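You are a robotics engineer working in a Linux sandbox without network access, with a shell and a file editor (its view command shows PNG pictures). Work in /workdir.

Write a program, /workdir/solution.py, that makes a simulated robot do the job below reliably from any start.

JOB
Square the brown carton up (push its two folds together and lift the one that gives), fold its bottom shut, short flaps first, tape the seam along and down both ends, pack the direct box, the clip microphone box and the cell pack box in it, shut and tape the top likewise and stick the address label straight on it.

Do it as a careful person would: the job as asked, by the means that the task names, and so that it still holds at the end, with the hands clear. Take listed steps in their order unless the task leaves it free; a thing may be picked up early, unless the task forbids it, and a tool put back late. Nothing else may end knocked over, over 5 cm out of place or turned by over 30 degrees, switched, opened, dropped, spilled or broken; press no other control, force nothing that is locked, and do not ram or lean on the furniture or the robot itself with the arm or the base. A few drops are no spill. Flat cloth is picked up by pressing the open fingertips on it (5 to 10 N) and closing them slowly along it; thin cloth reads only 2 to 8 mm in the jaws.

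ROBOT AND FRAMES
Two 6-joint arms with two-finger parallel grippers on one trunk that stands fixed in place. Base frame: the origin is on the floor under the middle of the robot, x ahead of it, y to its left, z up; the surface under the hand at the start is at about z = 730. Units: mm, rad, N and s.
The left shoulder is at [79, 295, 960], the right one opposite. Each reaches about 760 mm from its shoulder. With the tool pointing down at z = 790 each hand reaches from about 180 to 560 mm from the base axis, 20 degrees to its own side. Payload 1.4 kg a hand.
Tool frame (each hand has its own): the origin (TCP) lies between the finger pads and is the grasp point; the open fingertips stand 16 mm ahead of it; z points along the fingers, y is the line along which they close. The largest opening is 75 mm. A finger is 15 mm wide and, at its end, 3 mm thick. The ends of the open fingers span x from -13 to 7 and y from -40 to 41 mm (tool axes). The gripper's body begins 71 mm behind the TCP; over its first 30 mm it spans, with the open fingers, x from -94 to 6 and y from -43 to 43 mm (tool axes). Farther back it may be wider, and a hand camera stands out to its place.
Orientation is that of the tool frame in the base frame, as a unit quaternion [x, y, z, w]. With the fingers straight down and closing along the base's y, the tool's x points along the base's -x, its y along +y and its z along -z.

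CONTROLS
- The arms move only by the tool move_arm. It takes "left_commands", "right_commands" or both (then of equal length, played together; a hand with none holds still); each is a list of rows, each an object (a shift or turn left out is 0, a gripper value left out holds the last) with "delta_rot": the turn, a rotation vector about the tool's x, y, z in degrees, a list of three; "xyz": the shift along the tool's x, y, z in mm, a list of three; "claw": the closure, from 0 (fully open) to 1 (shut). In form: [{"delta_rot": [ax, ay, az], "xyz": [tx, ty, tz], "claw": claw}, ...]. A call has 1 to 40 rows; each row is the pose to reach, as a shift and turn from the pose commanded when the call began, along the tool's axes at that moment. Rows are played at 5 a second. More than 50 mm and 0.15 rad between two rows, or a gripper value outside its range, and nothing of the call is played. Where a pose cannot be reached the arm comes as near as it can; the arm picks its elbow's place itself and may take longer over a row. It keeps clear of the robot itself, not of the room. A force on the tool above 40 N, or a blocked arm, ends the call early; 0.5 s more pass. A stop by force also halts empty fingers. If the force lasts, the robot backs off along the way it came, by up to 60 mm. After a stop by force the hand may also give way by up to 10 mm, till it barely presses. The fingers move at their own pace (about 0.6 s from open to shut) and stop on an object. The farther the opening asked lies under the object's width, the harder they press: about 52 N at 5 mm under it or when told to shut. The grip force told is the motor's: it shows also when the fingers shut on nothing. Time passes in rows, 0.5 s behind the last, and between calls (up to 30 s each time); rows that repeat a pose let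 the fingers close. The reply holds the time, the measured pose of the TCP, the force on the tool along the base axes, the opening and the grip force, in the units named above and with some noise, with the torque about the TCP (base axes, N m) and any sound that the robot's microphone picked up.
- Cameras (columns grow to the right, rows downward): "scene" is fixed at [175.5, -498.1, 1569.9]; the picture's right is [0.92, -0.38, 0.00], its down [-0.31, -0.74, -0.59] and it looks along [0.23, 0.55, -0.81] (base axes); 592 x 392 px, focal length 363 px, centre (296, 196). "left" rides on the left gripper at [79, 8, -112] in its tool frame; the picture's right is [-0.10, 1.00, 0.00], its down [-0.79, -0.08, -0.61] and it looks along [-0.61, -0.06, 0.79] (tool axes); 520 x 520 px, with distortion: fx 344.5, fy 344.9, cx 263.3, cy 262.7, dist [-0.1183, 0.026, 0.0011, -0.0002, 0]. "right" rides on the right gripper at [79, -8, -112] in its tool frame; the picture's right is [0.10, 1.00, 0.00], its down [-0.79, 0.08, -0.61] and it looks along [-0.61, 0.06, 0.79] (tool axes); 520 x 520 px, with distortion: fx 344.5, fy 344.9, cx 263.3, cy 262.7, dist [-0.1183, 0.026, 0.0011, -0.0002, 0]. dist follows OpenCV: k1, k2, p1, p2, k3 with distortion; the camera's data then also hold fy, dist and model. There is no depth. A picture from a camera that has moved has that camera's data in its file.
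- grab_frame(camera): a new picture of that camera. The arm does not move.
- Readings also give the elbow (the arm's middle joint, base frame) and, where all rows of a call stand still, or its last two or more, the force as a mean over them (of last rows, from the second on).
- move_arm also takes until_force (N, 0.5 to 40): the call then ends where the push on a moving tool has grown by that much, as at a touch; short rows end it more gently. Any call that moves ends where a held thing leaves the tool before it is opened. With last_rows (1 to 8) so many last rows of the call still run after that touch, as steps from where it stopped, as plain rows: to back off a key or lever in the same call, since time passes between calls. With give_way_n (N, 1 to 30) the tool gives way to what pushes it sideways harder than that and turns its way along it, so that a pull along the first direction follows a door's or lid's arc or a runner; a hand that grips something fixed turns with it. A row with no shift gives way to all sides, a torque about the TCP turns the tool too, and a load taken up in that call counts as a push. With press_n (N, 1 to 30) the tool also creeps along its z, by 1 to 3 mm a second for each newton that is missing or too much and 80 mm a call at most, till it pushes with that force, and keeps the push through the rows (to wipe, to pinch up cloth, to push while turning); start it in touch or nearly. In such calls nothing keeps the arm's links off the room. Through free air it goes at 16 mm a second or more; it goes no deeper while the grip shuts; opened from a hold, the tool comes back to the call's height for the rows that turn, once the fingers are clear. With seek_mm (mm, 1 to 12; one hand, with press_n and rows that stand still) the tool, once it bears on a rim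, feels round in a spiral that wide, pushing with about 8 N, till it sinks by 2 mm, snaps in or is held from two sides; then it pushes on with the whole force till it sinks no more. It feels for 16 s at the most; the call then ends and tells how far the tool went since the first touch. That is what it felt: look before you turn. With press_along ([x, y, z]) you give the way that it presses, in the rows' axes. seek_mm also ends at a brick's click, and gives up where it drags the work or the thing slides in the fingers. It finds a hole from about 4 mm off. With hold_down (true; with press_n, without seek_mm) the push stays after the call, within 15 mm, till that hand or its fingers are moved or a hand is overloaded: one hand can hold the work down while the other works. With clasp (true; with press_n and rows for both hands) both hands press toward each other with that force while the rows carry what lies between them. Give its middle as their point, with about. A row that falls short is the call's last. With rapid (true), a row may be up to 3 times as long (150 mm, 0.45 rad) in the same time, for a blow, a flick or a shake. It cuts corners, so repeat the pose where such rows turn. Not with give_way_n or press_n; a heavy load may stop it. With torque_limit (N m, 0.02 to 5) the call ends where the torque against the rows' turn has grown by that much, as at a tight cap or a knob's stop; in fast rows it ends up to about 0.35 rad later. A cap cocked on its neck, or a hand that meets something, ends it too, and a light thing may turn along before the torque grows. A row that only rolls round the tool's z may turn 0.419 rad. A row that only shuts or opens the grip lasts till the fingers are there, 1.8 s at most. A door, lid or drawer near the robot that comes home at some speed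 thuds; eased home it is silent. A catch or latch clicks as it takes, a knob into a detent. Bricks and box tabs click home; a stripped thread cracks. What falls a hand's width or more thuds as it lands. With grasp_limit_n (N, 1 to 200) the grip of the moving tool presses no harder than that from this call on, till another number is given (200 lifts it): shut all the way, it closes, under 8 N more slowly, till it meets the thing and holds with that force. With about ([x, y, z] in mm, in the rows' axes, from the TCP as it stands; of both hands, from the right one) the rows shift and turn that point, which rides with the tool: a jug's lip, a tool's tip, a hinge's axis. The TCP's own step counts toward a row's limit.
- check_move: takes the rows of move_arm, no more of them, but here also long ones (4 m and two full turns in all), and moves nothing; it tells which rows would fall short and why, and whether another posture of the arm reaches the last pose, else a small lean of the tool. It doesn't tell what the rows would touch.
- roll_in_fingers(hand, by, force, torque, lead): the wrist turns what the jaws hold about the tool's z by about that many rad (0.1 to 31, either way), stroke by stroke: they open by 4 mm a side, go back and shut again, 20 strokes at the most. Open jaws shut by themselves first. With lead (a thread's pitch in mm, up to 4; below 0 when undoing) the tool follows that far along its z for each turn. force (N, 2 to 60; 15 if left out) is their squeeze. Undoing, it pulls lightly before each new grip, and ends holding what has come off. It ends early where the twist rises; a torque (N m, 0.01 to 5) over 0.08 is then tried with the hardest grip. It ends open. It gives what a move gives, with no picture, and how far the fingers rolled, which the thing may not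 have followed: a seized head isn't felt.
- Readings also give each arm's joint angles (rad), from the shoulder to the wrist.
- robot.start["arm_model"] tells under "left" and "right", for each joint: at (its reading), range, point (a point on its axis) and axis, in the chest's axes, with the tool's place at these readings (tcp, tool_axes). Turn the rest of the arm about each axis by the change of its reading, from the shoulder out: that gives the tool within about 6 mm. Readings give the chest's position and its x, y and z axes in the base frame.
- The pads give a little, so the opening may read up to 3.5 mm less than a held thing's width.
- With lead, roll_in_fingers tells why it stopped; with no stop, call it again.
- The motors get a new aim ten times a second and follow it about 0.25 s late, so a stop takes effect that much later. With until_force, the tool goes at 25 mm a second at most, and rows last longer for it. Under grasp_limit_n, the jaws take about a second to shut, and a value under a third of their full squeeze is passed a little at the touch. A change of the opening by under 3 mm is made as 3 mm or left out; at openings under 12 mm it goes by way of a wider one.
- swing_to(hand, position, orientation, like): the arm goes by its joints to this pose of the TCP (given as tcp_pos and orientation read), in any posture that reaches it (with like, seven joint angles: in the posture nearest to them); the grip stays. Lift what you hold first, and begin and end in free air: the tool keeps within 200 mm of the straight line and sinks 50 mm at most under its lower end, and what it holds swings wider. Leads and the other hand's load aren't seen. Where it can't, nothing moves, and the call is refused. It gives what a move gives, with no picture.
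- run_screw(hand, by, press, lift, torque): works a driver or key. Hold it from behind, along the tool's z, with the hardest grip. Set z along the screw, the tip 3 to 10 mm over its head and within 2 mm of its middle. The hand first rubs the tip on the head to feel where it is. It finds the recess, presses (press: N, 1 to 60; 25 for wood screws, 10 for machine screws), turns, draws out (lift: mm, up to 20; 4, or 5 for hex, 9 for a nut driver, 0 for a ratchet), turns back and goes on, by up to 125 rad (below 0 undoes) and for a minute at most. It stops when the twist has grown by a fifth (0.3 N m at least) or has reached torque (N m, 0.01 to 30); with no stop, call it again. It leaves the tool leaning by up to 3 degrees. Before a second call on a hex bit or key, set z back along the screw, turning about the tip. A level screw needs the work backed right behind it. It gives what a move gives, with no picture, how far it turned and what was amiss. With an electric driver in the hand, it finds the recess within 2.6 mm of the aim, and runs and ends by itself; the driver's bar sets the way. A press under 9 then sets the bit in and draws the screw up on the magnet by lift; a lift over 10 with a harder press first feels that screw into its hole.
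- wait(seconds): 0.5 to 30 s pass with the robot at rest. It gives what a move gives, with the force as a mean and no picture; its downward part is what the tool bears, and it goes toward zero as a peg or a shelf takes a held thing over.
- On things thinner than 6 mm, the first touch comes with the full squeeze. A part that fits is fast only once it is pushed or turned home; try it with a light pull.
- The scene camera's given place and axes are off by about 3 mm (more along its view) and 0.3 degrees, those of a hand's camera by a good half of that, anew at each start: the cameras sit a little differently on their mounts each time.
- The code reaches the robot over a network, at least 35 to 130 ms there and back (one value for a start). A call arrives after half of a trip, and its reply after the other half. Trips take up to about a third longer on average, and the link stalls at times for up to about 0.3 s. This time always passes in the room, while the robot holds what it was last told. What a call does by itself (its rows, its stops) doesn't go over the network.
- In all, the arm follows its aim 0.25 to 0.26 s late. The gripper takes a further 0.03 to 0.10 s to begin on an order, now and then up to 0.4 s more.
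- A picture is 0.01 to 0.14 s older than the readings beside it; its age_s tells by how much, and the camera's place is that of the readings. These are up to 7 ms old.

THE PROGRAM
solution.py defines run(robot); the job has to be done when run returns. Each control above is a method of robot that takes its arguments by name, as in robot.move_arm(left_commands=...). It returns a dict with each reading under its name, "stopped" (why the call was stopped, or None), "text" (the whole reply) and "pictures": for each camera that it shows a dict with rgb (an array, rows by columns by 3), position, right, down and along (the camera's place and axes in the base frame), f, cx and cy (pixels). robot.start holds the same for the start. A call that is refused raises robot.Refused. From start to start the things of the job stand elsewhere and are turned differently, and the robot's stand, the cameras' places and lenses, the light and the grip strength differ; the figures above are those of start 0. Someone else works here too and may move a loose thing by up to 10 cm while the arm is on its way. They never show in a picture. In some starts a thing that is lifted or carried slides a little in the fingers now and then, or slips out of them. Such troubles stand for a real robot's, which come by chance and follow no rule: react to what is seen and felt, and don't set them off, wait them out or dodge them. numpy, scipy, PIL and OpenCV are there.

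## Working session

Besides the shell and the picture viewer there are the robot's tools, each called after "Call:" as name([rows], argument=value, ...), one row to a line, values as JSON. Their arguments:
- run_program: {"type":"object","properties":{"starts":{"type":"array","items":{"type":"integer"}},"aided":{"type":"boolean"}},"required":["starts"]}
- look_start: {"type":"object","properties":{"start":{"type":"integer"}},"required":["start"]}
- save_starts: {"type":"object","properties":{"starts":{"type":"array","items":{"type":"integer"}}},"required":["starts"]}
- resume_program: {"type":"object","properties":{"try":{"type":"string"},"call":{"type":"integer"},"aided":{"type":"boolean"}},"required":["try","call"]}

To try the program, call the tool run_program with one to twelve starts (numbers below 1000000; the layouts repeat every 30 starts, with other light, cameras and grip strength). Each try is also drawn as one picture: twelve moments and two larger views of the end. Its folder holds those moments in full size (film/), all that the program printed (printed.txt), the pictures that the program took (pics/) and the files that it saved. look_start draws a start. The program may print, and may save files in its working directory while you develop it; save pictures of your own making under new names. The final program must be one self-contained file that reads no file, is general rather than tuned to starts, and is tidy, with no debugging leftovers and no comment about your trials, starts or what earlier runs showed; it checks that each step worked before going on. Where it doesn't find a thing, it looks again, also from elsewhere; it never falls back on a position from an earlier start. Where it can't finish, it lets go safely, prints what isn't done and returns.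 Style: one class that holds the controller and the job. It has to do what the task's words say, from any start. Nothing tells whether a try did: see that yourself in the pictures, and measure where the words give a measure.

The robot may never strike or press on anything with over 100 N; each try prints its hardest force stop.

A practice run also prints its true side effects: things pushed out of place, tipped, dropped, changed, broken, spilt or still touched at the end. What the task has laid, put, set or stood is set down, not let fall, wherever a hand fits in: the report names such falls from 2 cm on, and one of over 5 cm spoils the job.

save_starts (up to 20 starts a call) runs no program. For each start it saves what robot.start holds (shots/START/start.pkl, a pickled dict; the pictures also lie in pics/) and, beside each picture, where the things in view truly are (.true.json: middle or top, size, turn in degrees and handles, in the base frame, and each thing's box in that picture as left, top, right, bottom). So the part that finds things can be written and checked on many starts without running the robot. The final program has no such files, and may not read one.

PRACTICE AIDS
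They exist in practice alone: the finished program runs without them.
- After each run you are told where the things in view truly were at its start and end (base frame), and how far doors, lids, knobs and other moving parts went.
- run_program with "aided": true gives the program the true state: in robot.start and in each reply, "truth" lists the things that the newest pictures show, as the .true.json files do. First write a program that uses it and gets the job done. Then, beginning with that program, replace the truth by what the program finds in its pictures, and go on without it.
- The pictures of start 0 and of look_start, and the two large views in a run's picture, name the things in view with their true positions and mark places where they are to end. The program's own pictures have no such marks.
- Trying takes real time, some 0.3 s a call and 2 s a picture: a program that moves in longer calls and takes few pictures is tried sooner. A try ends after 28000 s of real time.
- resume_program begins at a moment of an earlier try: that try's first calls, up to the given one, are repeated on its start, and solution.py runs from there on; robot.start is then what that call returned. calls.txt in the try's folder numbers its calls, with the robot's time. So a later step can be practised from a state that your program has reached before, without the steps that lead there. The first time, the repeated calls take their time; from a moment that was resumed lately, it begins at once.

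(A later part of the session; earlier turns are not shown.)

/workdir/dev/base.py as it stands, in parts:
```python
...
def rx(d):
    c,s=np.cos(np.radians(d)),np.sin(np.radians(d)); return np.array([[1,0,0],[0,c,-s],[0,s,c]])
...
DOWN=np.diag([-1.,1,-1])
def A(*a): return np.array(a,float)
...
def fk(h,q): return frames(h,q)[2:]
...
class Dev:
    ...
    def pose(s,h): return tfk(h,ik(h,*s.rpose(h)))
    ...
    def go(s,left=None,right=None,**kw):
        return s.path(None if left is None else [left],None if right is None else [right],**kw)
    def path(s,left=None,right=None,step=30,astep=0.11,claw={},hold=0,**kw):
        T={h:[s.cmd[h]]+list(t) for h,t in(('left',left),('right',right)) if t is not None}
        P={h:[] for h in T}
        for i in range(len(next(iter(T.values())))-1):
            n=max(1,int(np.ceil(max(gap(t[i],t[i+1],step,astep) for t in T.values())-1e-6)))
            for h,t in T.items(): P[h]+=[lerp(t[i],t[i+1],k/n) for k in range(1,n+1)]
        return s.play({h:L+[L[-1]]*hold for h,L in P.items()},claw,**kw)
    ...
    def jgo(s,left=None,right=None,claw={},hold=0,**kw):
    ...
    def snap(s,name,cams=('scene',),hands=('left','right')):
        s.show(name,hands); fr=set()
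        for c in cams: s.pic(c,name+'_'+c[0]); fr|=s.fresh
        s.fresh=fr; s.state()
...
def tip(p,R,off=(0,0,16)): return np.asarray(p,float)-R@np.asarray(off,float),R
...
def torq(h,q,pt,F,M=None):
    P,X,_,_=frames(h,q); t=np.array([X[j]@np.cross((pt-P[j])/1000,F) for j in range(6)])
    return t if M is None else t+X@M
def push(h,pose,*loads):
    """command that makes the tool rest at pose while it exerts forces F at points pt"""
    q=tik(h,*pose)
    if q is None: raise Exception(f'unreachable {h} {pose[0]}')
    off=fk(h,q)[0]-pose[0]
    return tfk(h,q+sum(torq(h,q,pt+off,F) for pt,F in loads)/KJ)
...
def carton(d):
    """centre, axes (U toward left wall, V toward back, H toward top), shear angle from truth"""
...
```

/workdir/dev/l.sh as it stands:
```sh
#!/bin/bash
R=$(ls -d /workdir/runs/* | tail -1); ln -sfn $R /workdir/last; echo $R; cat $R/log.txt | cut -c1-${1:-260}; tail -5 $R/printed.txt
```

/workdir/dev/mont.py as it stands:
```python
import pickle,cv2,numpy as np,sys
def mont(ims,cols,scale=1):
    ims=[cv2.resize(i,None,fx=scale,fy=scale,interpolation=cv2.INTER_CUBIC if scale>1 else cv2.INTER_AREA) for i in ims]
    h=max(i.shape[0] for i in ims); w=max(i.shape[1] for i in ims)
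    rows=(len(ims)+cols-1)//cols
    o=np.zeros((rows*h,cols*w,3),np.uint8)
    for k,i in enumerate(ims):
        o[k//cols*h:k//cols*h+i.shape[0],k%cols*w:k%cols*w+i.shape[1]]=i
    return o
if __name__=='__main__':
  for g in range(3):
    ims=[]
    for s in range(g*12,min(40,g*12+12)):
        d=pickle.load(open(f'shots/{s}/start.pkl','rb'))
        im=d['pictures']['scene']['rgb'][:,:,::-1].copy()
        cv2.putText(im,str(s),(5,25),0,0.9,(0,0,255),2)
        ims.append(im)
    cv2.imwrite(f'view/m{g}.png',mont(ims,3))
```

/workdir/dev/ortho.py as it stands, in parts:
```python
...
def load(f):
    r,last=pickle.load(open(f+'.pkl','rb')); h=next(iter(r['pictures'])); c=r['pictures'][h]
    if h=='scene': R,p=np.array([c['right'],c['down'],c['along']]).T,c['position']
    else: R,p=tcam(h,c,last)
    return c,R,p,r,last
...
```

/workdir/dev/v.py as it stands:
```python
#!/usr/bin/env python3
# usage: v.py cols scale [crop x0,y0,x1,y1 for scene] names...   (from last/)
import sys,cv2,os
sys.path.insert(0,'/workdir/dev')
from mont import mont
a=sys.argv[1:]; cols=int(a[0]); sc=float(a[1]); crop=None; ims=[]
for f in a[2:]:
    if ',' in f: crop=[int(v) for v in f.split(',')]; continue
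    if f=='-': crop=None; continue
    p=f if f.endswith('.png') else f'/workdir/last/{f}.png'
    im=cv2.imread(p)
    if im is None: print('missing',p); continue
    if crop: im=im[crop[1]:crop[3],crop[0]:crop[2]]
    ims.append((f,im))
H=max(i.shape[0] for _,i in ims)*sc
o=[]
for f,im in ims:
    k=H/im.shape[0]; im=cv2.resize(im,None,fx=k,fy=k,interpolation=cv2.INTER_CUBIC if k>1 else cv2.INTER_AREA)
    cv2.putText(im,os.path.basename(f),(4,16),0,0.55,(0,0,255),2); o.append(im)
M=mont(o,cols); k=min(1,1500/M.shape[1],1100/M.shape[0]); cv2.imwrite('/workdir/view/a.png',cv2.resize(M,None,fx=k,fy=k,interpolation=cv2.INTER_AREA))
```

Call:
run_program(starts=[16], aided=true)

```text
start 16: the program ran to its end; ended at 21 s after 19 calls; force stops 0; side effects: none; picture: runs/022_start16/film.png
truly, at the start (base frame, mm): brown carton middle [438.0, -86.0, 732.0], turned -90.0 degrees; direct box middle [439.0, 210.0, 748.0], turned 133.0 degrees; brown carton inside top [393.0, -86.0, 803.0], turned -90.0 degrees; clip microphone box middle [405.0, 83.0, 746.0], turned -1.0 degrees; cell pack box middle [526.0, 56.0, 745.0], turned -176.0 degrees; address label middle [621.0, 104.0, 805.0], turned -90.0 degrees; brown carton front bottom flap middle [352.0, -86.0, 732.0], turned to 0.0 degrees (shut 90.0, open 0.0); brown carton left bottom flap middle [356.0, -56.0, 738.0], turned to 0.0 degrees (shut 90.0, open 0.0); brown carton back bottom flap middle [352.0, -226.0, 741.0], turned to 0.0 degrees (shut 90.0, open 0.0); brown carton left wall middle [438.0, -56.0, 738.0], turned to 2.0 degrees (shut 90.0, open 0.0); brown carton back wall middle [438.0, -226.0, 741.0], turned to 178.0 degrees (shut 90.0, open 0.0); brown carton left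 top flap middle [520.0, -56.0, 738.0], turned to 0.0 degrees (shut 90.0, open 0.0); brown carton front top flap middle [524.0, -86.0, 732.0], turned to 0.0 degrees (shut 90.0, open 0.0); brown carton back top flap middle [524.0, -226.0, 741.0], turned to 0.0 degrees (shut 90.0, open 0.0); blue tape gun middle [462.0, -472.0, 759.0], turned 10.0 degrees; label feeder middle [659.0, 104.0, 767.0], turned -90.0 degrees
truly, at the end (base frame, mm): brown carton middle [423.0, -84.0, 732.0], turned -86.0 degrees; direct box middle [439.0, 210.0, 748.0], turned 133.0 degrees; brown carton inside top [379.0, -87.0, 803.0], turned -86.0 degrees; clip microphone box middle [405.0, 83.0, 746.0], turned -1.0 degrees; cell pack box middle [526.0, 56.0, 745.0], turned -176.0 degrees; address label middle [621.0, 104.0, 805.0], turned -90.0 degrees; brown carton right wall middle [435.0, -254.0, 734.0], turned to 2.0 degrees (shut 90.0, open 0.0); brown carton left wall middle [421.0, -54.0, 738.0], turned to 2.0 degrees (shut 90.0, open 0.0); brown carton back wall middle [433.0, -223.0, 741.0], turned to 178.0 degrees (shut 90.0, open 0.0); brown carton right bottom flap middle [353.0, -259.0, 734.0], turned to 0.1 degrees (shut 90.0, open 0.0); brown carton right top flap middle [518.0, -248.0, 734.0], turned to 0.4 degrees (shut 90.0, open 0.0); brown carton left top flap middle [503.0, -48.0, 738.0], turned to 0.1 degrees (shut 90.0, open 0.0); brown carton left bottom flap middle [339.0, -60.0, 738.0], turned to 0.1 degrees (shut 90.0, open 0.0); brown carton back bottom flap middle [347.0, -230.0, 740.0], turned to 0.1 degrees (shut 90.0, open 0.0); brown carton back top flap middle [519.0, -217.0, 741.0], turned to -0.1 degrees (shut 90.0, open 0.0); brown carton front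 top flap middle [509.0, -78.0, 732.0], turned to 0.1 degrees (shut 90.0, open 0.0)
truly, parts that move: brown carton front bottom flap turns from 90 (shut) to 0 (open) degrees: 0 at the start, 0 to 0.1 on the way, 0.1 at the end; brown carton left bottom flap turns from 90 (shut) to 0 (open) degrees: 0 at the start, 0 to 0.1 on the way, 0.1 at the end; brown carton back bottom flap turns from 90 (shut) to 0 (open) degrees: 0 at the start, 0 to 0.1 on the way, 0.1 at the end; brown carton left wall turns from 90 (shut) to 0 (open) degrees: 2 at the start, 2 to 2 on the way, 2 at the end; brown carton back wall turns from 90 (shut) to 0 (open) degrees: 178 at the start, 178 to 178 on the way, 178 at the end; brown carton left top flap turns from 90 (shut) to 0 (open) degrees: 0 at the start, 0 to 0.1 on the way, 0.1 at the end; brown carton front top flap turns from 90 (shut) to 0 (open) degrees: 0 at the start, 0 to 0.1 on the way, 0.1 at the end; brown carton back top flap turns from 90 (shut) to 0 (open) degrees: 0 at the start, -0.1 to 0 on the way, -0.1 at the end
```

```bash
cd /workdir; dev/l.sh
```

```text
/workdir/runs/022_start16
s0 n=4 t=7.2 | l p=[439  16 750] e=[-2 13 -1] er=3.1 F=[-2  5  0] w=0.0 | r p=[ 436 -300  759] e=[ 1 -9 -3] er=2.9 F=[ 2 -5 -1] w=60.3
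    Bbf=0 Btf=0 Bw=178 Fbf=0 Ftf=0 lbf=0 ltf=0 lw=2 C[ 438 -153  737.] U[-0    1   -0.01] H[1 0 0.]
f4 n=6 t=8.8 | l p=[439  16 750] e=[-3 20 -3] er=4.8 F=[-1  7 -1] w=0.0 | r p=[ 436 -298  769] e=[  2 -13  -5] er=4.0 F=[ 0 -6 -2] w=60.3
    Bbf=0 Btf=0 Bw=178 Fbf=0 Ftf=0 lbf=0 ltf=0 lw=2 C[ 438 -152  742.] U[-0    1   -0.03] H[1 0 0.]
f5 n=8 t=10.7 | l p=[438  15 751] e=[-5 25 -4] er=6.1 F=[-3  9 -0] w=0.0 | r p=[ 436 -298  784] e=[  3 -17  -7] er=5.1 F=[-1 -6 -0] w=60.5
    Bbf=0 Btf=0 Bw=178 Fbf=0 Ftf=0 lbf=0 ltf=0 lw=2 C[ 437 -153  750.] U[-0    1   -0.08] H[ 1  0 -0.]
f8 n=10 t=12.7 | l p=[436  14 752] e=[-9 42 -9] er=10.7 F=[-2 13 -1] w=0.0 | r p=[ 435 -295  783] e=[  4 -28 -11] er=8.6 F=[  2 -12  -0] w=60.9
    Bbf=0 Btf=0 Bw=178 Fbf=0 Ftf=0 lbf=0 ltf=0 lw=2 C[ 436 -152  750.] U[-0.01  1   -0.07] H[1   0.01 0  ]
f11 n=12 t=14.7 | l p=[435  10 755] e=[-11  58 -14] er=14.8 F=[-2 18 -1] w=0.0 | r p=[ 434 -294  783] e=[  6 -40 -15] er=12.4 F=[  0 -17   0] w=61.3
    Bbf=0 Btf=0 Bw=178 Fbf=0 Ftf=0 lbf=0 ltf=0 lw=2 C[ 435 -153  752.] U[-0.01  1   -0.07] H[ 1    0.01 -0.01]
f14 n=14 t=16.7 | l p=[433   9 756] e=[-14  75 -22] er=19.1 F=[ 2 20 -2] w=0.0 | r p=[ 433 -292  782] e=[  8 -51 -21] er=15.5 F=[ -0 -21   1] w=61.6
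    Bbf=0 Btf=0 Bw=178 Fbf=0 Ftf=0 lbf=0 ltf=0 lw=2 C[ 434 -153  751.] U[-0.02  1   -0.06] H[ 1    0.01 -0.01]
f18 n=16 t=18.9 | l p=[430   7 759] e=[-17  97 -31] er=24.8 F=[-0 27 -0] w=0.0 | r p=[ 433 -290  780] e=[ 13 -65 -32] er=20.6 F=[ -1 -27   1] w=62.2
    Bbf=0 Btf=0 Bw=178 Fbf=0 Ftf=0 lbf=0 ltf=0 lw=2 C[ 433 -153  752.] U[-0.03  1   -0.05] H[ 1    0.03 -0.01]
STOP stopped in row 8 (right hand): the arm was blocked; the commanded pose is now the measured
f22 n=18 t=21.1 | l p=[412  23 762] e=[0 0 0] er=0.0 F=[-3 35 -1] w=0.0 | r p=[ 436 -298  774] e=[0 0 0] er=0.0 F=[  2 -35  -1] w=60.1
    Bbf=0 Btf=-0 Bw=178 Fbf=0 Ftf=0 lbf=0 ltf=0 lw=2 C[ 428 -154  737.] U[-0.07  1   -0.01] H[ 1    0.07 -0  ]
```

```bash
cd /workdir; cat dev/stiff.py; cat > /tmp/s.py <<'EOF'
import sys,glob,pickle; sys.path.insert(0,'/workdir/dev')
from base import *
D=[]
for f in glob.glob('/workdir/runs/*/stiff.pkl'):
    with open(f,'rb') as o:
        while True:
            try: D+=[(f,)+x for x in pickle.load(o)]
            except EOFError: break
import matplotlib; matplotlib.use('Agg'); import matplotlib.pyplot as plt
fig,ax=plt.subplots(2,3,figsize=(13,7))
for f,h,qc,qm,F,M in D:
    if qm is None: continue
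    t=torq(h,qm,fk(h,qm)[0],-A(*F),-A(*M))
    for j in range(6): ax.flat[j].plot(np.degrees(qc-qm)[j],t[j],'.',c='r' if '022' in f else 'b' if h=='left' else 'g',ms=4)
for a in ax.flat: a.grid()
plt.tight_layout(); plt.savefig('/workdir/view/a.png',dpi=80)
EOF
python3 /tmp/s.py
```

```text
import sys; sys.path.insert(0,'dev')
from base import *
import glob
X=[];Y=[]
for fn in glob.glob('runs/*/stiff.pkl'):
    f=open(fn,'rb')
    while True:
        try: L=pickle.load(f)
        except EOFError: break
        for h,qc,q,F,M in L:
            X.append(q-qc); Y.append(torq(h,q,fk(h,q)[0],A(*F),A(*M)))
X=np.array(X);Y=np.array(Y)
for x,y in list(zip(X,Y))[:int(sys.argv[1])]: print(np.degrees(x).round(1),y.round(2))
print(len(X),[(np.polyfit(X[:,j],Y[:,j],1).round(2)) for j in range(6)])Traceback (most recent call last):
  File "/tmp/s.py", line 9, in <module>
    import matplotlib; matplotlib.use('Agg'); import matplotlib.pyplot as plt
    ^^^^^^^^^^^^^^^^^
ModuleNotFoundError: No module named 'matplotlib'
```

View /workdir/view/a.png

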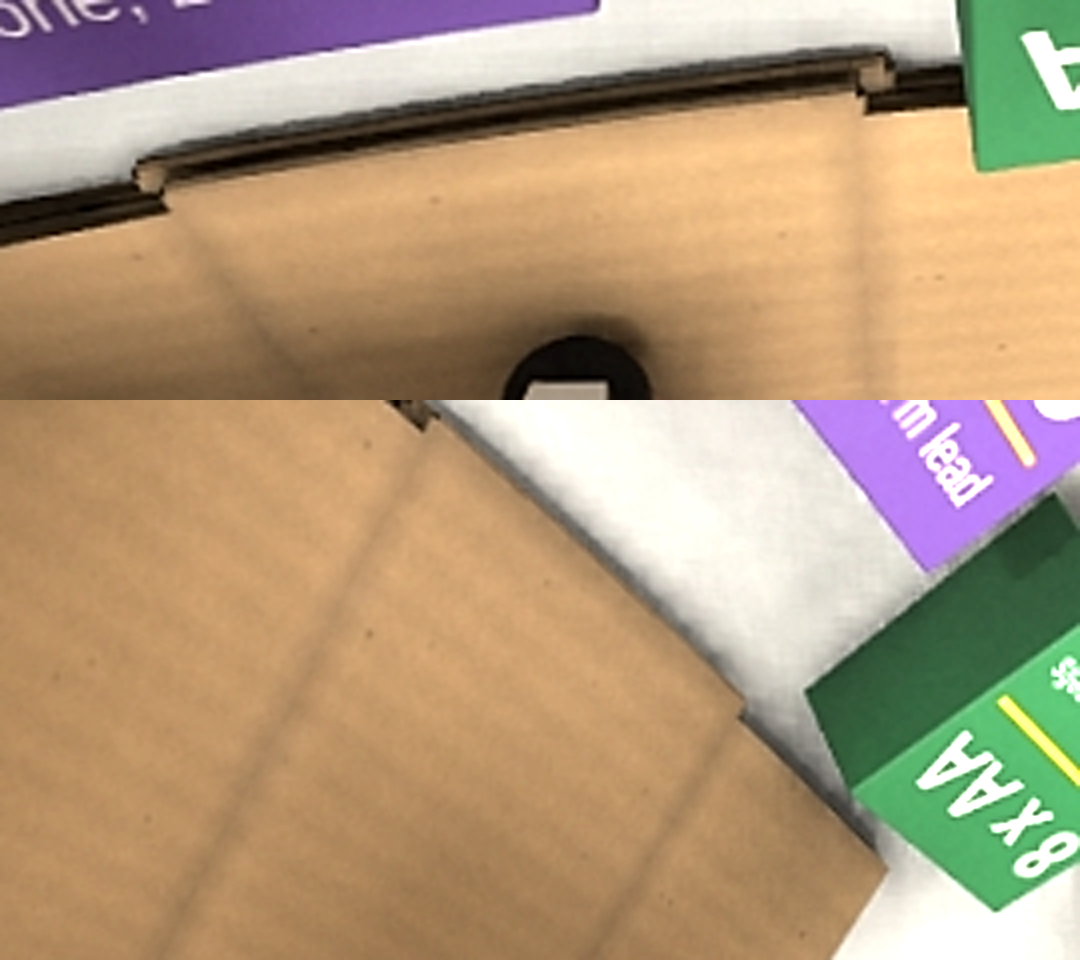

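```bash
cd /workdir; python3 dev/stiff.py 0; cat > /tmp/s.py <<'EOF'
import sys,glob,pickle; sys.path.insert(0,'/workdir/dev')
from base import *
with open('/workdir/runs/022_start16/stiff.pkl','rb') as o:
    while True:
        try: L=pickle.load(o)
        except EOFError: break
        for h,qc,qm,F,M in L:
            t=torq(h,qm,fk(h,qm)[0],-A(*F),-A(*M)); print(h[0],np.degrees(qc-qm).round(1),t.round(2),M)
EOF
python3 /tmp/s.py
```

```text
236 [array([57.44, -0.47]), array([48.03, -0.04]), array([38.27,  0.06]), array([7.65, 0.15]), array([12.47, -0.03]), array([ 3.64, -0.08])]
l [ 0.2  0.2 -0.4  0.  -0.2  0.2] [ 0.02 -0.95 -1.6  -1.24 -0.13  0.19] [0.02, -0.03, -0.04]
r [-0.1  0.3 -0.   0.  -0.4 -0.3] [-0.48 -0.04 -0.45 -0.43  0.15 -0.1 ] [-0.03, 0.04, -0.02]
l [ 0.1  0.1 -0.1 -0.2 -0.3  0.2] [ 0.13  0.18  0.05 -0.05 -0.06 -0.01] [0.03, -0.01, 0.02]
r [-0.1  0.   0.4 -0.1 -0.4 -0.2] [-0.18  0.23  0.16 -0.    0.08 -0.02] [-0.02, 0.03, 0.02]
l [ 0.1 -0.1  0.4 -0.4 -0.3  0.3] [ 0.22  0.41  0.19 -0.05 -0.07  0.02] [0.04, 0.03, -0.01]
r [ 0.  -0.1  0.3 -0.2 -0.   0.1] [ 0.23  0.06 -0.16 -0.16 -0.13  0.  ] [-0.06, -0.01, -0.02]
l [ 0.4 -0.1  0.1 -2.2 -2.1  0.8] [ 1.68 -0.1  -0.95 -0.94 -0.55  0.22] [-0.01, 0.0, 0.0]
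r [ 0.1  0.2 -0.2  0.7 -2.7  0.6] [ 1.54  0.01  0.54  0.46 -0.72  0.15] [-0.07, 0.01, -0.03]
l [ 0.5 -0.4  0.5 -3.6 -3.2  1.3] [ 2.24 -1.12 -1.37 -0.83 -0.83  0.23] [0.0, -0.01, 0.04]
r [ 0.3  0.2 -0.3  1.2 -3.7  1.1] [ 1.98 -0.34 -0.06  0.14 -0.94  0.18] [-0.07, -0.01, -0.06]
l [ 0.6 -0.2  0.  -4.1 -4.3  1.6] [ 2.52 -1.2  -1.87 -1.35 -0.96  0.3 ] [0.08, 0.02, 0.04]
r [ 0.4 -0.   0.1  1.1 -4.7  1.5] [ 2.7  -0.2   0.13  0.24 -1.29  0.28] [-0.13, 0.01, -0.03]
l [ 0.8 -0.4 -0.2 -7.1 -7.5  2.5] [ 4.41 -2.34 -2.92 -1.84 -1.71  0.49] [0.12, 0.0, 0.06]
r [ 0.7  0.3 -0.3  2.2 -7.9  2.3] [ 4.38  0.31  1.01  0.75 -1.99  0.44] [-0.2, -0.01, -0.06]
l [  1.1  -0.4  -0.3  -9.7 -10.6   3.2] [ 6.31 -2.43 -3.67 -2.59 -2.37  0.75] [0.12, -0.02, 0.02]
r [  1.1   0.4   0.    2.4 -11.7   3.2] [ 6.26  0.74  1.22  0.71 -2.83  0.57] [-0.33, 0.0, -0.12]
l [  1.5  -0.7  -0.6 -12.7 -13.3   4.2] [ 8.11 -3.06 -3.32 -1.94 -3.14  0.69] [0.29, 0.01, 0.15]
r [  1.6   0.3   0.2   3.1 -14.6   4.1] [ 7.67  0.77  1.12  0.63 -3.49  0.73] [-0.39, -0.04, -0.13]
l [  1.9  -0.7  -0.8 -16.7 -17.3   5.9] [10.13 -3.12 -5.44 -4.17 -3.92  1.05] [0.39, -0.07, 0.18]
r [  1.8  -0.1   0.7   4.  -19.3   5.5] [10.25  1.01  0.96  0.38 -4.64  0.95] [-0.49, -0.05, -0.17]
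```

```bash
cd /workdir; sed -i 's/^KJ=.*/KJ=A(300,300,300,13,13.3,10)/' dev/base.py
cat > dev/e9.py <<'EOF'

def run(robot):
    d=Dev(robot)
    X=438; W=60; cl=1-W/75
    def L(y,lean,F=0,z=730,Fz=0):
        p=A(X,y,z); return push('left',tip(p,rx(-lean)@DOWN,(0,-3*(lean<20),16)),(p,A(0,-F,-Fz)))
    def R(y,z,lean,F=(0,0,0)):
        p=A(X,y,z); return push('right',tip(p,rx(lean)@DOWN,(0,-W/2,9)),(p,A(*F)))
    def tips():
        p,Q=d.pose('left'); a=p+Q@A(0,-3,16); la=np.degrees(np.arcsin(-Q[1,2])); p,Q=d.pose('right'); print('    tips',a.round(1),round(la),(p+Q@A(0,-W/2,16)).round(1),round(np.degrees(np.arcsin(Q[1,2]))))
    d.jgo(left=L(30,8,0,850),right=R(-345,850,22),claw={'right':cl,'left':1})
    d.go(left=L(22,8,0,750),right=R(-345,755,22))
    d.go(left=L(22,8,0,728,8),right=R(-342,738,22),step=6); tips()
    d.go(right=R(-326,738,22,(0,3,0)),step=4,hold=2); d.snap('s0'); tips()
    for F,z in((4,750),(5,765),(8,765),(11,765),(14,765),(18,765),(22,765)):
        d.go(left=L(22,8,max(0,F-4),728,8),right=R(-325,z,22,(0,F,0)),step=5,hold=2); d.snap(f'f{F}'); tips()
        if carton(d)[2]>6: break
    else: return
    a0=carton(d)[2]
    def st(a,yl,lr,g=0,F=1.5):
        c,s=np.cos(np.radians(a)),np.sin(np.radians(a))
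        return L(yl+4,np.interp(a,(30,100),(8,38)),F,730.5),R(yl-204-140*c,734+140*s-g,lr,(0,F,0))
    S=[st(a,np.interp(a,(a0,100),(18,-90)),np.interp(a,(20,80),(22,30))) for a in np.linspace(a0,100,12)]
    d.path(left=[s[0] for s in S],right=[s[1] for s in S],step=10,hold=2); d.snap('a100'); tips()
EOF
cat dev/base.py dev/e9.py > solution.py
```

```text
(no output)
```

Call:
run_program(starts=[16], aided=true)

```text
start 16: the program ran to its end; ended at 20 s after 19 calls; force stops 0; side effects: none; picture: runs/023_start16/film.png
truly, at the start (base frame, mm): brown carton middle [438.0, -86.0, 732.0], turned -90.0 degrees; direct box middle [439.0, 210.0, 748.0], turned 133.0 degrees; brown carton inside top [393.0, -86.0, 803.0], turned -90.0 degrees; clip microphone box middle [405.0, 83.0, 746.0], turned -1.0 degrees; cell pack box middle [526.0, 56.0, 745.0], turned -176.0 degrees; address label middle [621.0, 104.0, 805.0], turned -90.0 degrees; brown carton front bottom flap middle [352.0, -86.0, 732.0], turned to 0.0 degrees (shut 90.0, open 0.0); brown carton left bottom flap middle [356.0, -56.0, 738.0], turned to 0.0 degrees (shut 90.0, open 0.0); brown carton back bottom flap middle [352.0, -226.0, 741.0], turned to 0.0 degrees (shut 90.0, open 0.0); brown carton left wall middle [438.0, -56.0, 738.0], turned to 2.0 degrees (shut 90.0, open 0.0); brown carton back wall middle [438.0, -226.0, 741.0], turned to 178.0 degrees (shut 90.0, open 0.0); brown carton left top flap middle [520.0, -56.0, 738.0], turned to 0.0 degrees (shut 90.0, open 0.0); brown carton front top flap middle [524.0, -86.0, 732.0], turned to 0.0 degrees (shut 90.0, open 0.0); brown carton back top flap middle [524.0, -226.0, 741.0], turned to 0.0 degrees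 (shut 90.0, open 0.0); blue tape gun middle [462.0, -472.0, 759.0], turned 10.0 degrees; label feeder middle [659.0, 104.0, 767.0], turned -90.0 degrees
truly, at the end (base frame, mm): brown carton middle [443.0, -128.0, 732.0], turned -93.0 degrees; direct box middle [439.0, 210.0, 748.0], turned 133.0 degrees; brown carton inside top [399.0, -126.0, 803.0], turned -93.0 degrees; clip microphone box middle [405.0, 83.0, 746.0], turned -1.0 degrees; cell pack box middle [526.0, 56.0, 745.0], turned -176.0 degrees; address label middle [621.0, 104.0, 805.0], turned -90.0 degrees; brown carton left wall middle [445.0, -98.0, 738.0], turned to 2.0 degrees (shut 90.0, open 0.0); brown carton back wall middle [436.0, -268.0, 741.0], turned to 178.0 degrees (shut 90.0, open 0.0); brown carton left top flap middle [527.0, -102.0, 738.0], turned to 0.0 degrees (shut 90.0, open 0.0); brown carton back bottom flap middle [350.0, -263.0, 741.0], turned to 0.0 degrees (shut 90.0, open 0.0); brown carton left bottom flap middle [362.0, -94.0, 738.0], turned to 0.0 degrees (shut 90.0, open 0.0); brown carton back top flap middle [523.0, -272.0, 741.0], turned to 0.0 degrees (shut 90.0, open 0.0); brown carton front top flap middle [530.0, -132.0, 732.0], turned to 0.0 degrees (shut 90.0, open 0.0); brown carton front bottom flap middle [357.0, -124.0, 732.0], turned to 0.0 degrees (shut 90.0, open 0.0); blue tape gun middle [462.0, -472.0, 759.0], turned 10.0 degrees; label feeder middle [659.0, 104.0, 767.0], turned -90.0 degrees
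truly, parts that move: brown carton front bottom flap turns from 90 (shut) to 0 (open) degrees: 0 at the start, 0 to 0 on the way, 0 at the end; brown carton left bottom flap turns from 90 (shut) to 0 (open) degrees: 0 at the start, 0 to 0 on the way, 0 at the end; brown carton back bottom flap turns from 90 (shut) to 0 (open) degrees: 0 at the start, 0 to 0 on the way, 0 at the end; brown carton left wall turns from 90 (shut) to 0 (open) degrees: 2 at the start, 2 to 2 on the way, 2 at the end; brown carton back wall turns from 90 (shut) to 0 (open) degrees: 178 at the start, 178 to 178 on the way, 178 at the end; brown carton left top flap turns from 90 (shut) to 0 (open) degrees: 0 at the start, 0 to 0 on the way, 0 at the end; brown carton front top flap turns from 90 (shut) to 0 (open) degrees: 0 at the start, 0 to 0 on the way, 0 at the end; brown carton back top flap turns from 90 (shut) to 0 (open) degrees: 0 at the start, 0 to 0 on the way, 0 at the end
```

```bash
cd /workdir; dev/l.sh
```

```text
/workdir/runs/023_start16
    tips [436.3  27.7 727.1] 7 [ 437.5 -340.1  732. ] 22
s0 n=4 t=7.5 | l p=[436  33 742] e=[-0 -1  6] er=0.7 F=[ 1  1 11] w=0.0 | r p=[ 437 -295  760] e=[-0 -2 -0] er=0.7 F=[-0  0 -0] w=60.1
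    Bbf=0 Btf=0 Bw=178 Fbf=0 Ftf=0 lbf=0 ltf=0 lw=2 C[ 438 -145  737.] U[ 0    1   -0.01] H[ 1 -0 -0.]
    tips [436.1  27.8 726.8] 7 [ 436.3 -316.2  733.5] 24
f4 n=6 t=9.2 | l p=[436  33 742] e=[-0 -1  6] er=0.7 F=[ 1  1 10] w=0.0 | r p=[ 437 -290  773] e=[ 1 -1 -0] er=0.2 F=[-1  0 -0] w=60.1
    Bbf=0 Btf=0 Bw=178 Fbf=0 Ftf=0 lbf=0 ltf=0 lw=2 C[ 438 -143  737.] U[ 0    1   -0.01] H[ 1 -0  0.]
    tips [436.1  27.8 726.8] 7 [ 436.7 -311.   745.9] 25
f5 n=8 t=11.0 | l p=[436  32 742] e=[-1  3  6] er=0.5 F=[1 1 9] w=0.0 | r p=[ 436 -288  788] e=[ 1 -1 -2] er=0.6 F=[ 2 -1 -1] w=60.1
    Bbf=0 Btf=0 Bw=178 Fbf=0 Ftf=0 lbf=0 ltf=0 lw=2 C[ 438 -143  737.] U[ 0    1   -0.01] H[ 1 -0  0.]
    tips [436.1  27.4 726.9] 7 [ 435.8 -307.9  760.5] 25
f8 n=10 t=12.6 | l p=[436  31 743] e=[-4 12  5] er=2.9 F=[-1  6  8] w=0.0 | r p=[ 435 -280  793] e=[ 1 -1  0] er=0.3 F=[-2  0  0] w=60.1
    Bbf=0 Btf=0 Bw=178 Fbf=0 Ftf=0 lbf=0 ltf=0 lw=2 C[ 438 -143  737.] U[ 0    1   -0.01] H[ 1 -0  0.]
    tips [436.2  25.8 727.5] 7 [ 433.9 -299.   765. ] 28
f11 n=12 t=14.2 | l p=[437  28 743] e=[-7 20  2] er=4.9 F=[-1  7  8] w=0.0 | r p=[ 434 -272  797] e=[ 1 -1  0] er=0.3 F=[ 0  0 -0] w=60.1
    Bbf=0 Btf=0 Bw=178 Fbf=0 Ftf=0 lbf=0 ltf=0 lw=2 C[ 438 -143  737.] U[ 0    1   -0.01] H[ 1 -0  0.]
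    tips [436.4  23.3 727.5] 8 [ 432.3 -289.8  767.8] 30
f14 n=14 t=15.8 | l p=[445   2 744] e=[-2  5  0] er=0.8 F=[-2  2  1] w=0.0 | r p=[ 433 -265  801] e=[ 1 -2  1] er=0.5 F=[-1  0  0] w=60.1
    Bbf=0 Btf=0 Bw=178 Fbf=0 Ftf=0 lbf=0 ltf=0 lw=2 C[ 440 -171  737.] U[ 0.04  1   -0.01] H[ 1   -0.04 -0  ]
    tips [445.4  -4.7 729.3] 14 [ 430.6 -281.7  771.4] 32
f18 n=16 t=17.8 | l p=[449 -14 748] e=[-1  2 -0] er=0.5 F=[-0  1 -0] w=0.0 | r p=[ 431 -254  806] e=[ 0 -1  0] er=0.4 F=[ 2 -0 -1] w=60.1
    Bbf=0 Btf=0 Bw=178 Fbf=0 Ftf=0 lbf=0 ltf=0 lw=2 C[ 440 -188  737.] U[ 0.04  1   -0.01] H[ 1   -0.04  0  ]
    tips [449.7 -22.3 733.5] 18 [ 427.8 -269.4  775.5] 35
f22 n=18 t=19.6 | l p=[454 -29 754] e=[1 2 0] er=0.4 F=[-2  2  0] w=0.0 | r p=[ 429 -244  812] e=[ 0 -0  0] er=0.4 F=[-0 -0  0] w=60.1
    Bbf=0 Btf=0 Bw=178 Fbf=0 Ftf=0 lbf=0 ltf=0 lw=2 C[ 440 -198  737.] U[ 0.05  1   -0.01] H[ 1   -0.05 -0  ]
    tips [454.7 -37.6 740.3] 22 [ 425.7 -257.7  781.3] 38
```

```bash
cd /workdir; cat > dev/e9.py <<'EOF'

def run(robot):
    d=Dev(robot)
    X=438; W=60; cl=1-W/75
    def L(y,lean,F=0,z=730,Fz=0):
        p=A(X,y,z); return push('left',tip(p,rx(-lean)@DOWN,(0,-3*(lean<20),16)),(p,A(0,-F,-Fz)))
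    def R(y,z,lean,F=(0,0,0)):
        p=A(X,y,z); return push('right',tip(p,rx(lean)@DOWN,(0,-W/2,9)),(p,A(*F)))
    def tips():
        p,Q=d.pose('left'); a=p+Q@A(0,-3,16); la=np.degrees(np.arcsin(-Q[1,2])); p,Q=d.pose('right'); print('    tips',a.round(1),round(la),(p+Q@A(0,-W/2,16)).round(1),round(np.degrees(np.arcsin(Q[1,2]))))
    d.jgo(left=L(30,8,0,850),right=R(-345,850,22),claw={'right':cl,'left':1})
    d.go(left=L(24,8,0,750),right=R(-345,755,22))
    d.go(left=L(24,8,0,729.5,2),right=R(-342,738,22),step=6); tips()
    d.go(left=L(18,8,3,729.5,4),right=R(-326,738,22,(0,4,0)),step=4,hold=2); d.snap('s0'); tips()
    for F,z in((6,738),(6,750),(6,765),(9,765),(12,765),(15,765),(19,765),(23,765)):
        d.go(left=L(18,8,F-1,729.5,4),right=R(-326,z,22,(0,F,0)),step=5,hold=2); d.snap(f'f{F}'); tips()
        if carton(d)[2]>6: break
    else: return
    a0=carton(d)[2]
    def st(a,yl,lr,g=0,F=1.5):
        c,s=np.cos(np.radians(a)),np.sin(np.radians(a))
        return L(yl+4,np.interp(a,(30,100),(8,38)),F,730.5),R(yl-204-140*c,734+140*s-g,lr,(0,F,0))
    S=[st(a,np.interp(a,(a0,100),(14,-90)),np.interp(a,(20,80),(22,30))) for a in np.linspace(a0,100,12)]
    d.path(left=[s[0] for s in S],right=[s[1] for s in S],step=10,hold=2); d.snap('a100'); tips()
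EOF
cat dev/base.py dev/e9.py > solution.py
```

```text
(no output)
```

Call:
run_program(starts=[16], aided=true)

```text
start 16: the program ran to its end; ended at 21 s after 21 calls; force stops 0; side effects: post right is still touched; post left is still touched; picture: runs/024_start16/film.png
truly, at the start (base frame, mm): brown carton middle [438.0, -86.0, 732.0], turned -90.0 degrees; direct box middle [439.0, 210.0, 748.0], turned 133.0 degrees; brown carton inside top [393.0, -86.0, 803.0], turned -90.0 degrees; clip microphone box middle [405.0, 83.0, 746.0], turned -1.0 degrees; cell pack box middle [526.0, 56.0, 745.0], turned -176.0 degrees; address label middle [621.0, 104.0, 805.0], turned -90.0 degrees; brown carton front bottom flap middle [352.0, -86.0, 732.0], turned to 0.0 degrees (shut 90.0, open 0.0); brown carton left bottom flap middle [356.0, -56.0, 738.0], turned to 0.0 degrees (shut 90.0, open 0.0); brown carton back bottom flap middle [352.0, -226.0, 741.0], turned to 0.0 degrees (shut 90.0, open 0.0); brown carton left wall middle [438.0, -56.0, 738.0], turned to 2.0 degrees (shut 90.0, open 0.0); brown carton back wall middle [438.0, -226.0, 741.0], turned to 178.0 degrees (shut 90.0, open 0.0); brown carton left top flap middle [520.0, -56.0, 738.0], turned to 0.0 degrees (shut 90.0, open 0.0); brown carton front top flap middle [524.0, -86.0, 732.0], turned to 0.0 degrees (shut 90.0, open 0.0); brown carton back top flap middle [524.0, -226.0, 741.0], turned to 0.0 degrees (shut 90.0, open 0.0); blue tape gun middle [462.0, -472.0, 759.0], turned 10.0 degrees; label feeder middle [659.0, 104.0, 767.0], turned -90.0 degrees
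truly, at the end (base frame, mm): brown carton middle [439.0, -79.0, 740.0], turned -91.0 degrees; direct box middle [439.0, 210.0, 748.0], turned 133.0 degrees; brown carton inside top [394.0, -73.0, 812.0], turned -91.0 degrees; clip microphone box middle [405.0, 83.0, 746.0], turned -1.0 degrees; cell pack box middle [526.0, 56.0, 745.0], turned -176.0 degrees; address label middle [621.0, 104.0, 805.0], turned -90.0 degrees; brown carton right wall middle [436.0, -249.0, 757.0], turned to 2.0 degrees (shut 90.0, open 0.0); brown carton left wall middle [439.0, -49.0, 744.0], turned to 2.0 degrees (shut 90.0, open 0.0); brown carton back wall middle [437.0, -218.0, 761.0], turned to 178.0 degrees (shut 90.0, open 0.0); brown carton right top flap middle [519.0, -250.0, 757.0], turned to -0.0 degrees (shut 90.0, open 0.0); brown carton right bottom flap middle [354.0, -247.0, 757.0], turned to -0.0 degrees (shut 90.0, open 0.0); brown carton left top flap middle [522.0, -50.0, 744.0], turned to 0.0 degrees (shut 90.0, open 0.0); brown carton left bottom flap middle [357.0, -48.0, 744.0], turned to 0.0 degrees (shut 90.0, open 0.0); brown carton back top flap middle [523.0, -219.0, 761.0], turned to 0.0 degrees (shut 90.0, open 0.0); brown carton back bottom flap middle [350.0, -217.0, 761.0], turned to 0.0 degrees (shut 90.0, open 0.0); brown carton front top flap middle [525.0, -81.0, 740.0], turned to 0.0 degrees (shut 90.0, open 0.0)
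truly, parts that move: brown carton front bottom flap turns from 90 (shut) to 0 (open) degrees: 0 at the start, 0 to 0 on the way, -0 at the end; brown carton left bottom flap turns from 90 (shut) to 0 (open) degrees: 0 at the start, 0 to 0 on the way, 0 at the end; brown carton back bottom flap turns from 90 (shut) to 0 (open) degrees: 0 at the start, 0 to 0 on the way, 0 at the end; brown carton left wall turns from 90 (shut) to 0 (open) degrees: 2 at the start, 2 to 2 on the way, 2 at the end; brown carton back wall turns from 90 (shut) to 0 (open) degrees: 178 at the start, 178 to 178 on the way, 178 at the end; brown carton left top flap turns from 90 (shut) to 0 (open) degrees: 0 at the start, 0 to 0 on the way, 0 at the end; brown carton front top flap turns from 90 (shut) to 0 (open) degrees: 0 at the start, 0 to 0 on the way, 0 at the end; brown carton back top flap turns from 90 (shut) to 0 (open) degrees: 0 at the start, 0 to 0 on the way, 0 at the end
```

```bash
cd /workdir; dev/l.sh | cut -c1-200
```

```text
/workdir/runs/024_start16
    tips [437.8  26.5 728. ] 8 [ 439.2 -340.4  732.6] 22
s0 n=4 t=7.0 | l p=[439  23 744] e=[-2  7  1] er=1.7 F=[-2  4  3] w=0.0 | r p=[ 436 -296  759] e=[ 0 -6 -2] er=1.7 F=[ 2 -3 -1] w=60.2
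    Bbf=0 Btf=0 Bw=178 Fbf=0 Ftf=0 lbf=0 ltf=0 lw=2 C[ 438 -148  737.] U[ 0.01  1   -0.01] H[ 1   -0.01 -0  ]
    tips [438.7  17.5 728.4] 8 [ 436.2 -317.4  732.8] 23
f6 n=6 t=8.5 | l p=[439  22 744] e=[-4 14 -1] er=3.6 F=[-2  6  3] w=0.0 | r p=[ 437 -295  760] e=[  1 -10  -4] er=3.1 F=[-1 -4 -1] w=60.3
    Bbf=0 Btf=0 Bw=178 Fbf=0 Ftf=0 lbf=0 ltf=0 lw=2 C[ 439 -148  737.] U[ 0.01  1   -0.01] H[ 1   -0.01 -0  ]
    tips [438.6  17.  728.3] 8 [ 436.2 -316.5  733.2] 24
f6 n=8 t=10.1 | l p=[439  22 744] e=[-4 14 -1] er=3.6 F=[-1  6  3] w=0.0 | r p=[ 436 -296  771] e=[  1 -10  -4] er=3.1 F=[ 2 -3 -1] w=60.3
    Bbf=0 Btf=0 Bw=178 Fbf=0 Ftf=0 lbf=0 ltf=0 lw=2 C[ 439 -148  743.] U[ 0    1   -0.05] H[ 1 -0 -0.]
    tips [438.6  16.9 728.3] 8 [ 436.1 -316.6  744.4] 24
f6 n=10 t=11.9 | l p=[439  22 744] e=[-4 14 -1] er=3.6 F=[-1  5  3] w=0.0 | r p=[ 436 -295  786] e=[  1 -10  -5] er=3.0 F=[ 0 -3 -1] w=60.2
    Bbf=0 Btf=0 Bw=178 Fbf=0 Ftf=0 lbf=0 ltf=0 lw=2 C[ 438 -148  750.] U[ 0.01  1   -0.09] H[ 1   -0.01  0  ]
    tips [438.6  16.9 728.3] 8 [ 435.5 -315.8  759.3] 24
f9 n=12 t=13.5 | l p=[439  21 744] e=[-7 24 -3] er=5.9 F=[1 7 4] w=0.0 | r p=[ 436 -293  788] e=[  2 -16  -6] er=5.1 F=[ 1 -6 -1] w=60.5
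    Bbf=0 Btf=0 Bw=178 Fbf=0 Ftf=0 lbf=0 ltf=0 lw=2 C[ 438 -148  751.] U[ 0.01  1   -0.09] H[ 1   -0.01  0  ]
    tips [438.7  15.8 728.7] 8 [ 435.1 -314.3  760.8] 24
f12 n=14 t=15.2 | l p=[439  20 744] e=[-9 33 -6] er=8.4 F=[1 9 3] w=0.0 | r p=[ 436 -293  789] e=[  3 -23  -9] er=7.2 F=[-0 -9  1] w=60.8
    Bbf=0 Btf=0 Bw=178 Fbf=0 Ftf=0 lbf=0 ltf=0 lw=2 C[ 438 -148  751.] U[ 0.01  1   -0.09] H[ 1   -0.01  0  ]
    tips [439.   14.2 729. ] 9 [ 435.1 -313.4  761.9] 24
f15 n=16 t=16.8 | l p=[439  19 745] e=[-11  43 -10] er=11.0 F=[-2 14  2] w=0.0 | r p=[ 435 -292  788] e=[  4 -30 -13] er=9.5 F=[  1 -12   0] w=60.9
    Bbf=0 Btf=0 Bw=178 Fbf=0 Ftf=0 lbf=0 ltf=0 lw=2 C[ 438 -148  751.] U[ 0.01  1   -0.09] H[ 1   -0.01  0  ]
    tips [439.4  13.2 729.4] 9 [ 434.5 -312.4  761.4] 24
f19 n=18 t=18.6 | l p=[440  18 745] e=[-14  55 -15] er=14.1 F=[-3 17  2] w=0.0 | r p=[ 434 -291  789] e=[  4 -39 -18] er=12.5 F=[ -1 -15   1] w=61.0
    Bbf=0 Btf=0 Bw=178 Fbf=0 Ftf=0 lbf=0 ltf=0 lw=2 C[ 438 -148  751.] U[ 0.01  1   -0.09] H[ 1   -0.01 -0  ]
    tips [439.8  12.2 729.5] 9 [ 433.7 -311.2  761.9] 25
f23 n=20 t=20.4 | l p=[440  16 745] e=[-16  67 -21] er=17.3 F=[ 1 20  2] w=0.0 | r p=[ 433 -290  789] e=[  5 -48 -24] er=15.6 F=[  0 -20   0] w=61.5
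    Bbf=0 Btf=0 Bw=178 Fbf=-0 Ftf=0 lbf=0 ltf=0 lw=2 C[ 438 -149  751.] U[ 0.02  1   -0.09] H[ 1   -0.02 -0  ]
    tips [440.4   9.9 730.1] 10 [ 432.6 -310.4  762.3] 25
```

```bash
cd /workdir
cat runs/007_start16/log.txt runs/007_start16/printed.txt 2>/dev/null | grep -v '^ *$' | cut -c1-220 | sed -n 1,40p; head -30 runs/013_start16/solution.py >/dev/null; sed -n '/^def run/,$p' runs/013_start16/solution.py | head -14; head -12 runs/013_start16/calls.txt | cut -c1-200
```

```text
EXTRA {'stopped in row 10 (left hand)': "the force on the tool changed by as much as was asked; the commanded pose now lies on the row's line, as far along as the tool got"}
STOP stopped in row 10 (left hand): the force on the tool changed by as much as was asked; the commanded pose now lies on the row's line, as far along as the tool got
touch n=12 t=21.6 | l p=[439  35 744] e=[0 0 0] er=0.0 F=[-1  1  0] w=0.0
tip [438.61  27.14 729.8 ]
EXTRA {'stopped in row 7 (right hand)': "the force on the tool changed by as much as was asked; the commanded pose now lies on the row's line, as far along as the tool got"}
STOP stopped in row 7 (right hand): the force on the tool changed by as much as was asked; the commanded pose now lies on the row's line, as far along as the tool got
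touch n=14 t=24.2 | r p=[ 439 -353  751] e=[0 0 0] er=0.0 F=[0 0 1] w=0.0
tip [ 438.72 -343.63  738.13]
s0 n=16 t=26.9 | l p=[438  23 745] e=[ 0  2 -0] er=0.1 F=[-2  1  1] w=0.0 | r p=[ 438 -336  750] e=[-0 -2 -3] er=0.2 F=[ 2 -1 -1] w=0.0
    Bbf=0 Btf=0 Bw=178 Fbf=0 Ftf=0 lbf=0 ltf=0 lw=2 carton [438.0, -85.0, 732.0] -90 0 inside [394.0, -85.0, 804.0] -90  gun [462.0, -472.0, 759.0] 10 0
s5 n=18 t=28.6 | l p=[438  24 744] e=[ 0  3 -1] er=0.2 F=[-2  2  1] w=0.0 | r p=[ 439 -333  762] e=[ 1 -4 -3] er=0.8 F=[ 2 -2 -2] w=0.0
    Bbf=0 Btf=0 Bw=178 Fbf=-0 Ftf=-0 lbf=0 ltf=0 lw=2 carton [438.0, -83.0, 735.0] -90 2 inside [394.0, -81.0, 807.0] -90  gun [462.0, -472.0, 759.0] 10 0
s10 n=20 t=30.0 | l p=[438  24 744] e=[ 0  3 -1] er=0.3 F=[-1  2  2] w=0.0 | r p=[ 439 -332  772] e=[ 1 -5 -4] er=1.5 F=[ 1 -3 -1] w=0.0
    Bbf=0 Btf=0 Bw=178 Fbf=-0 Ftf=-0 lbf=0 ltf=0 lw=2 carton [439.0, -83.0, 738.0] -90 4 inside [394.0, -78.0, 810.0] -90  gun [462.0, -472.0, 759.0] 10 0
s20 n=22 t=31.8 | l p=[438  24 744] e=[ 0  3 -1] er=0.4 F=[-1  3  2] w=0.0 | r p=[ 440 -328  791] e=[  2 -10  -6] er=3.1 F=[ 2 -5 -1] w=0.0
    Bbf=0 Btf=0 Bw=178 Fbf=-0 Ftf=-0 lbf=0 ltf=0 lw=2 carton [439.0, -82.0, 744.0] -90 7 inside [394.0, -73.0, 815.0] -90  gun [462.0, -472.0, 759.0] 10 0
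s35 n=24 t=34.0 | l p=[438  26 744] e=[-0  5 -1] er=0.7 F=[-0  5  4] w=0.0 | r p=[ 442 -319  817] e=[  4 -18 -10] er=5.3 F=[ 0 -8  1] w=0.0
    Bbf=0 Btf=0 Bw=178 Fbf=-0 Ftf=-0 lbf=0 ltf=0 lw=2 carton [439.0, -78.0, 751.0] -89 11 inside [394.0, -65.0, 822.0] -89  gun [462.0, -472.0, 759.0] 10 0
s50 n=26 t=36.2 | l p=[437  29 742] e=[-1  8 -3] er=1.7 F=[0 4 3] w=0.0 | r p=[ 440 -293  844] e=[  2 -14  -9] er=4.3 F=[ 0 -6  1] w=0.0
    Bbf=0 Btf=0 Bw=143 Fbf=-0 Ftf=-0 lbf=0 ltf=0 lw=37 rbf=-0 carton [439.0, -77.0, 736.0] -90 3 inside [394.0, -74.0, 808.0] -90  gun [462.0, -472.0, 759.0] 10 0
s70 n=28 t=38.8 | l p=[437  29 742] e=[-1  8 -3] er=1.7 F=[0 4 3] w=0.0 | r p=[ 438 -247  872] e=[ 0 -7 -3] er=2.1 F=[ 1 -4  3] w=0.0
    Bbf=0 Btf=0 Bw=115 Fbf=0 Ftf=-0 lbf=0 ltf=0 lw=65 rbf=-0 carton [438.0, -78.0, 732.0] -90 0 inside [393.0, -78.0, 804.0] -90 
s90 n=30 t=41.4 | l p=[437  29 742] e=[-1  8 -3] er=1.7 F=[0 4 3] w=0.0 | r p=[ 438 -195  885] e=[0 0 2] er=0.5 F=[ 0 -2  5] w=0.0
    Bbf=0 Btf=0 Bw=92 Fbf=0 Ftf=-0 lbf=0 ltf=0 lw=88 rbf=-0 rtf=-0 carton [437.0, -78.0, 733.0] -90 1 inside [393.0, -79.0, 805.0] -90 
s105 n=32 t=43.6 | l p=[438  30 743] e=[-0  9 -3] er=1.7 F=[1 6 3] w=0.0 | r p=[ 436 -164  880] e=[-2 -3  2] er=0.6 F=[-0 -4  5] w=0.0
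    Bbf=0 Btf=0 Bw=71 Fbf=0 Ftf=-0 lbf=0 ltf=3 lw=109 rbf=-0 rtf=-0 carton [435.0, -96.0, 735.0] -92 2 inside [390.0, -97.0, 807.0] -92 
s200 n=34 t=46.2 | l p=[438  25 744] e=[-0  4 -2] er=0.8 F=[-1  1  0] w=0.0 | r p=[ 435 -239  881] e=[-3  3  3] er=1.7 F=[-4  0  4] w=0.0
    Bbf=0 Btf=0 Bw=103 Fbf=0 Ftf=0 lbf=0 ltf=1 lw=77 rbf=-0 carton [434.0, -96.0, 732.0] -92 0 inside [390.0, -95.0, 803.0] -92 
s201 n=36 t=51.9 | l p=[438  25 743] e=[-0  4 -2] er=0.8 F=[-1  1  1] w=0.0 | r p=[ 435 -239  881] e=[-3  3  3] er=1.7 F=[-2 -0  3] w=0.0
    Bbf=0 Btf=0 Bw=103 Fbf=0 Ftf=0 lbf=0 ltf=1 lw=77 rbf=-0 carton [434.0, -96.0, 732.0] -92 0 inside [390.0, -95.0, 803.0] -92 
def run(robot):
    d=Dev(robot)
    RL=rx(-30)@DOWN; RR=rx(35)@DOWN
    d.jgo(left=tip(A(438,30,850),RL),right=tip(A(438,-345,850),RR),claw={'right':1,'left':1})
    d.go(left=tip(A(438,30,750),RL),right=tip(A(438,-345,750),RR))
    d.go(left=tip(A(438,28,732),RL),right=tip(A(438,-343,734),RR),step=6)
    d.go(left=tip(A(438,13,732),RL),right=tip(A(438,-324,734),RR),step=4,hold=2)
    def arc(a,r): return A(438,-186-r*np.cos(np.radians(a)),734+r*np.sin(np.radians(a)))
    d.path(right=[tip(arc(a,136-min(a,20)*.3),RR) for a in range(5,96,5)],step=7,hold=2); d.snap('s0')
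    d.rel('right',A(0,-70,0),step=10); d.rel('right',A(0,0,50),hold=2); d.snap('s1')
    d.jgo(left=tip(A(438,35,760),RL)); d.jgo(left=look('left',A(380,-80,800),260,rz(-50)@ry(-30)@DOWN,(0,-.3)))
    for top in(110,120,130,138):
        d.snap('t',('scene',)); c,R,a=carton(d); foot=c-70*(R@A(-np.cos(np.radians(a)),np.sin(np.radians(a)),0))
        def P(a,r): return tip(foot+R@A(-40-r*np.cos(np.radians(a)),r*np.sin(np.radians(a))+2,0),DOWN)
1 2.2 s move_arm
2 3.5 s move_arm
3 4.8 s move_arm
4 6.8 s move_arm
5 15.4 s move_arm
6 15.4 s grab_frame
7 17.4 s move_arm
8 18.7 s move_arm
9 18.8 s grab_frame
10 19.5 s move_arm
11 21.9 s move_arm
12 21.9 s grab_frame
```

```bash
cd /workdir; dev/v.py 2 1.4 runs/013_start16/p110_l.png runs/013_start16/p138_l.png
```

```text
(no output)
```

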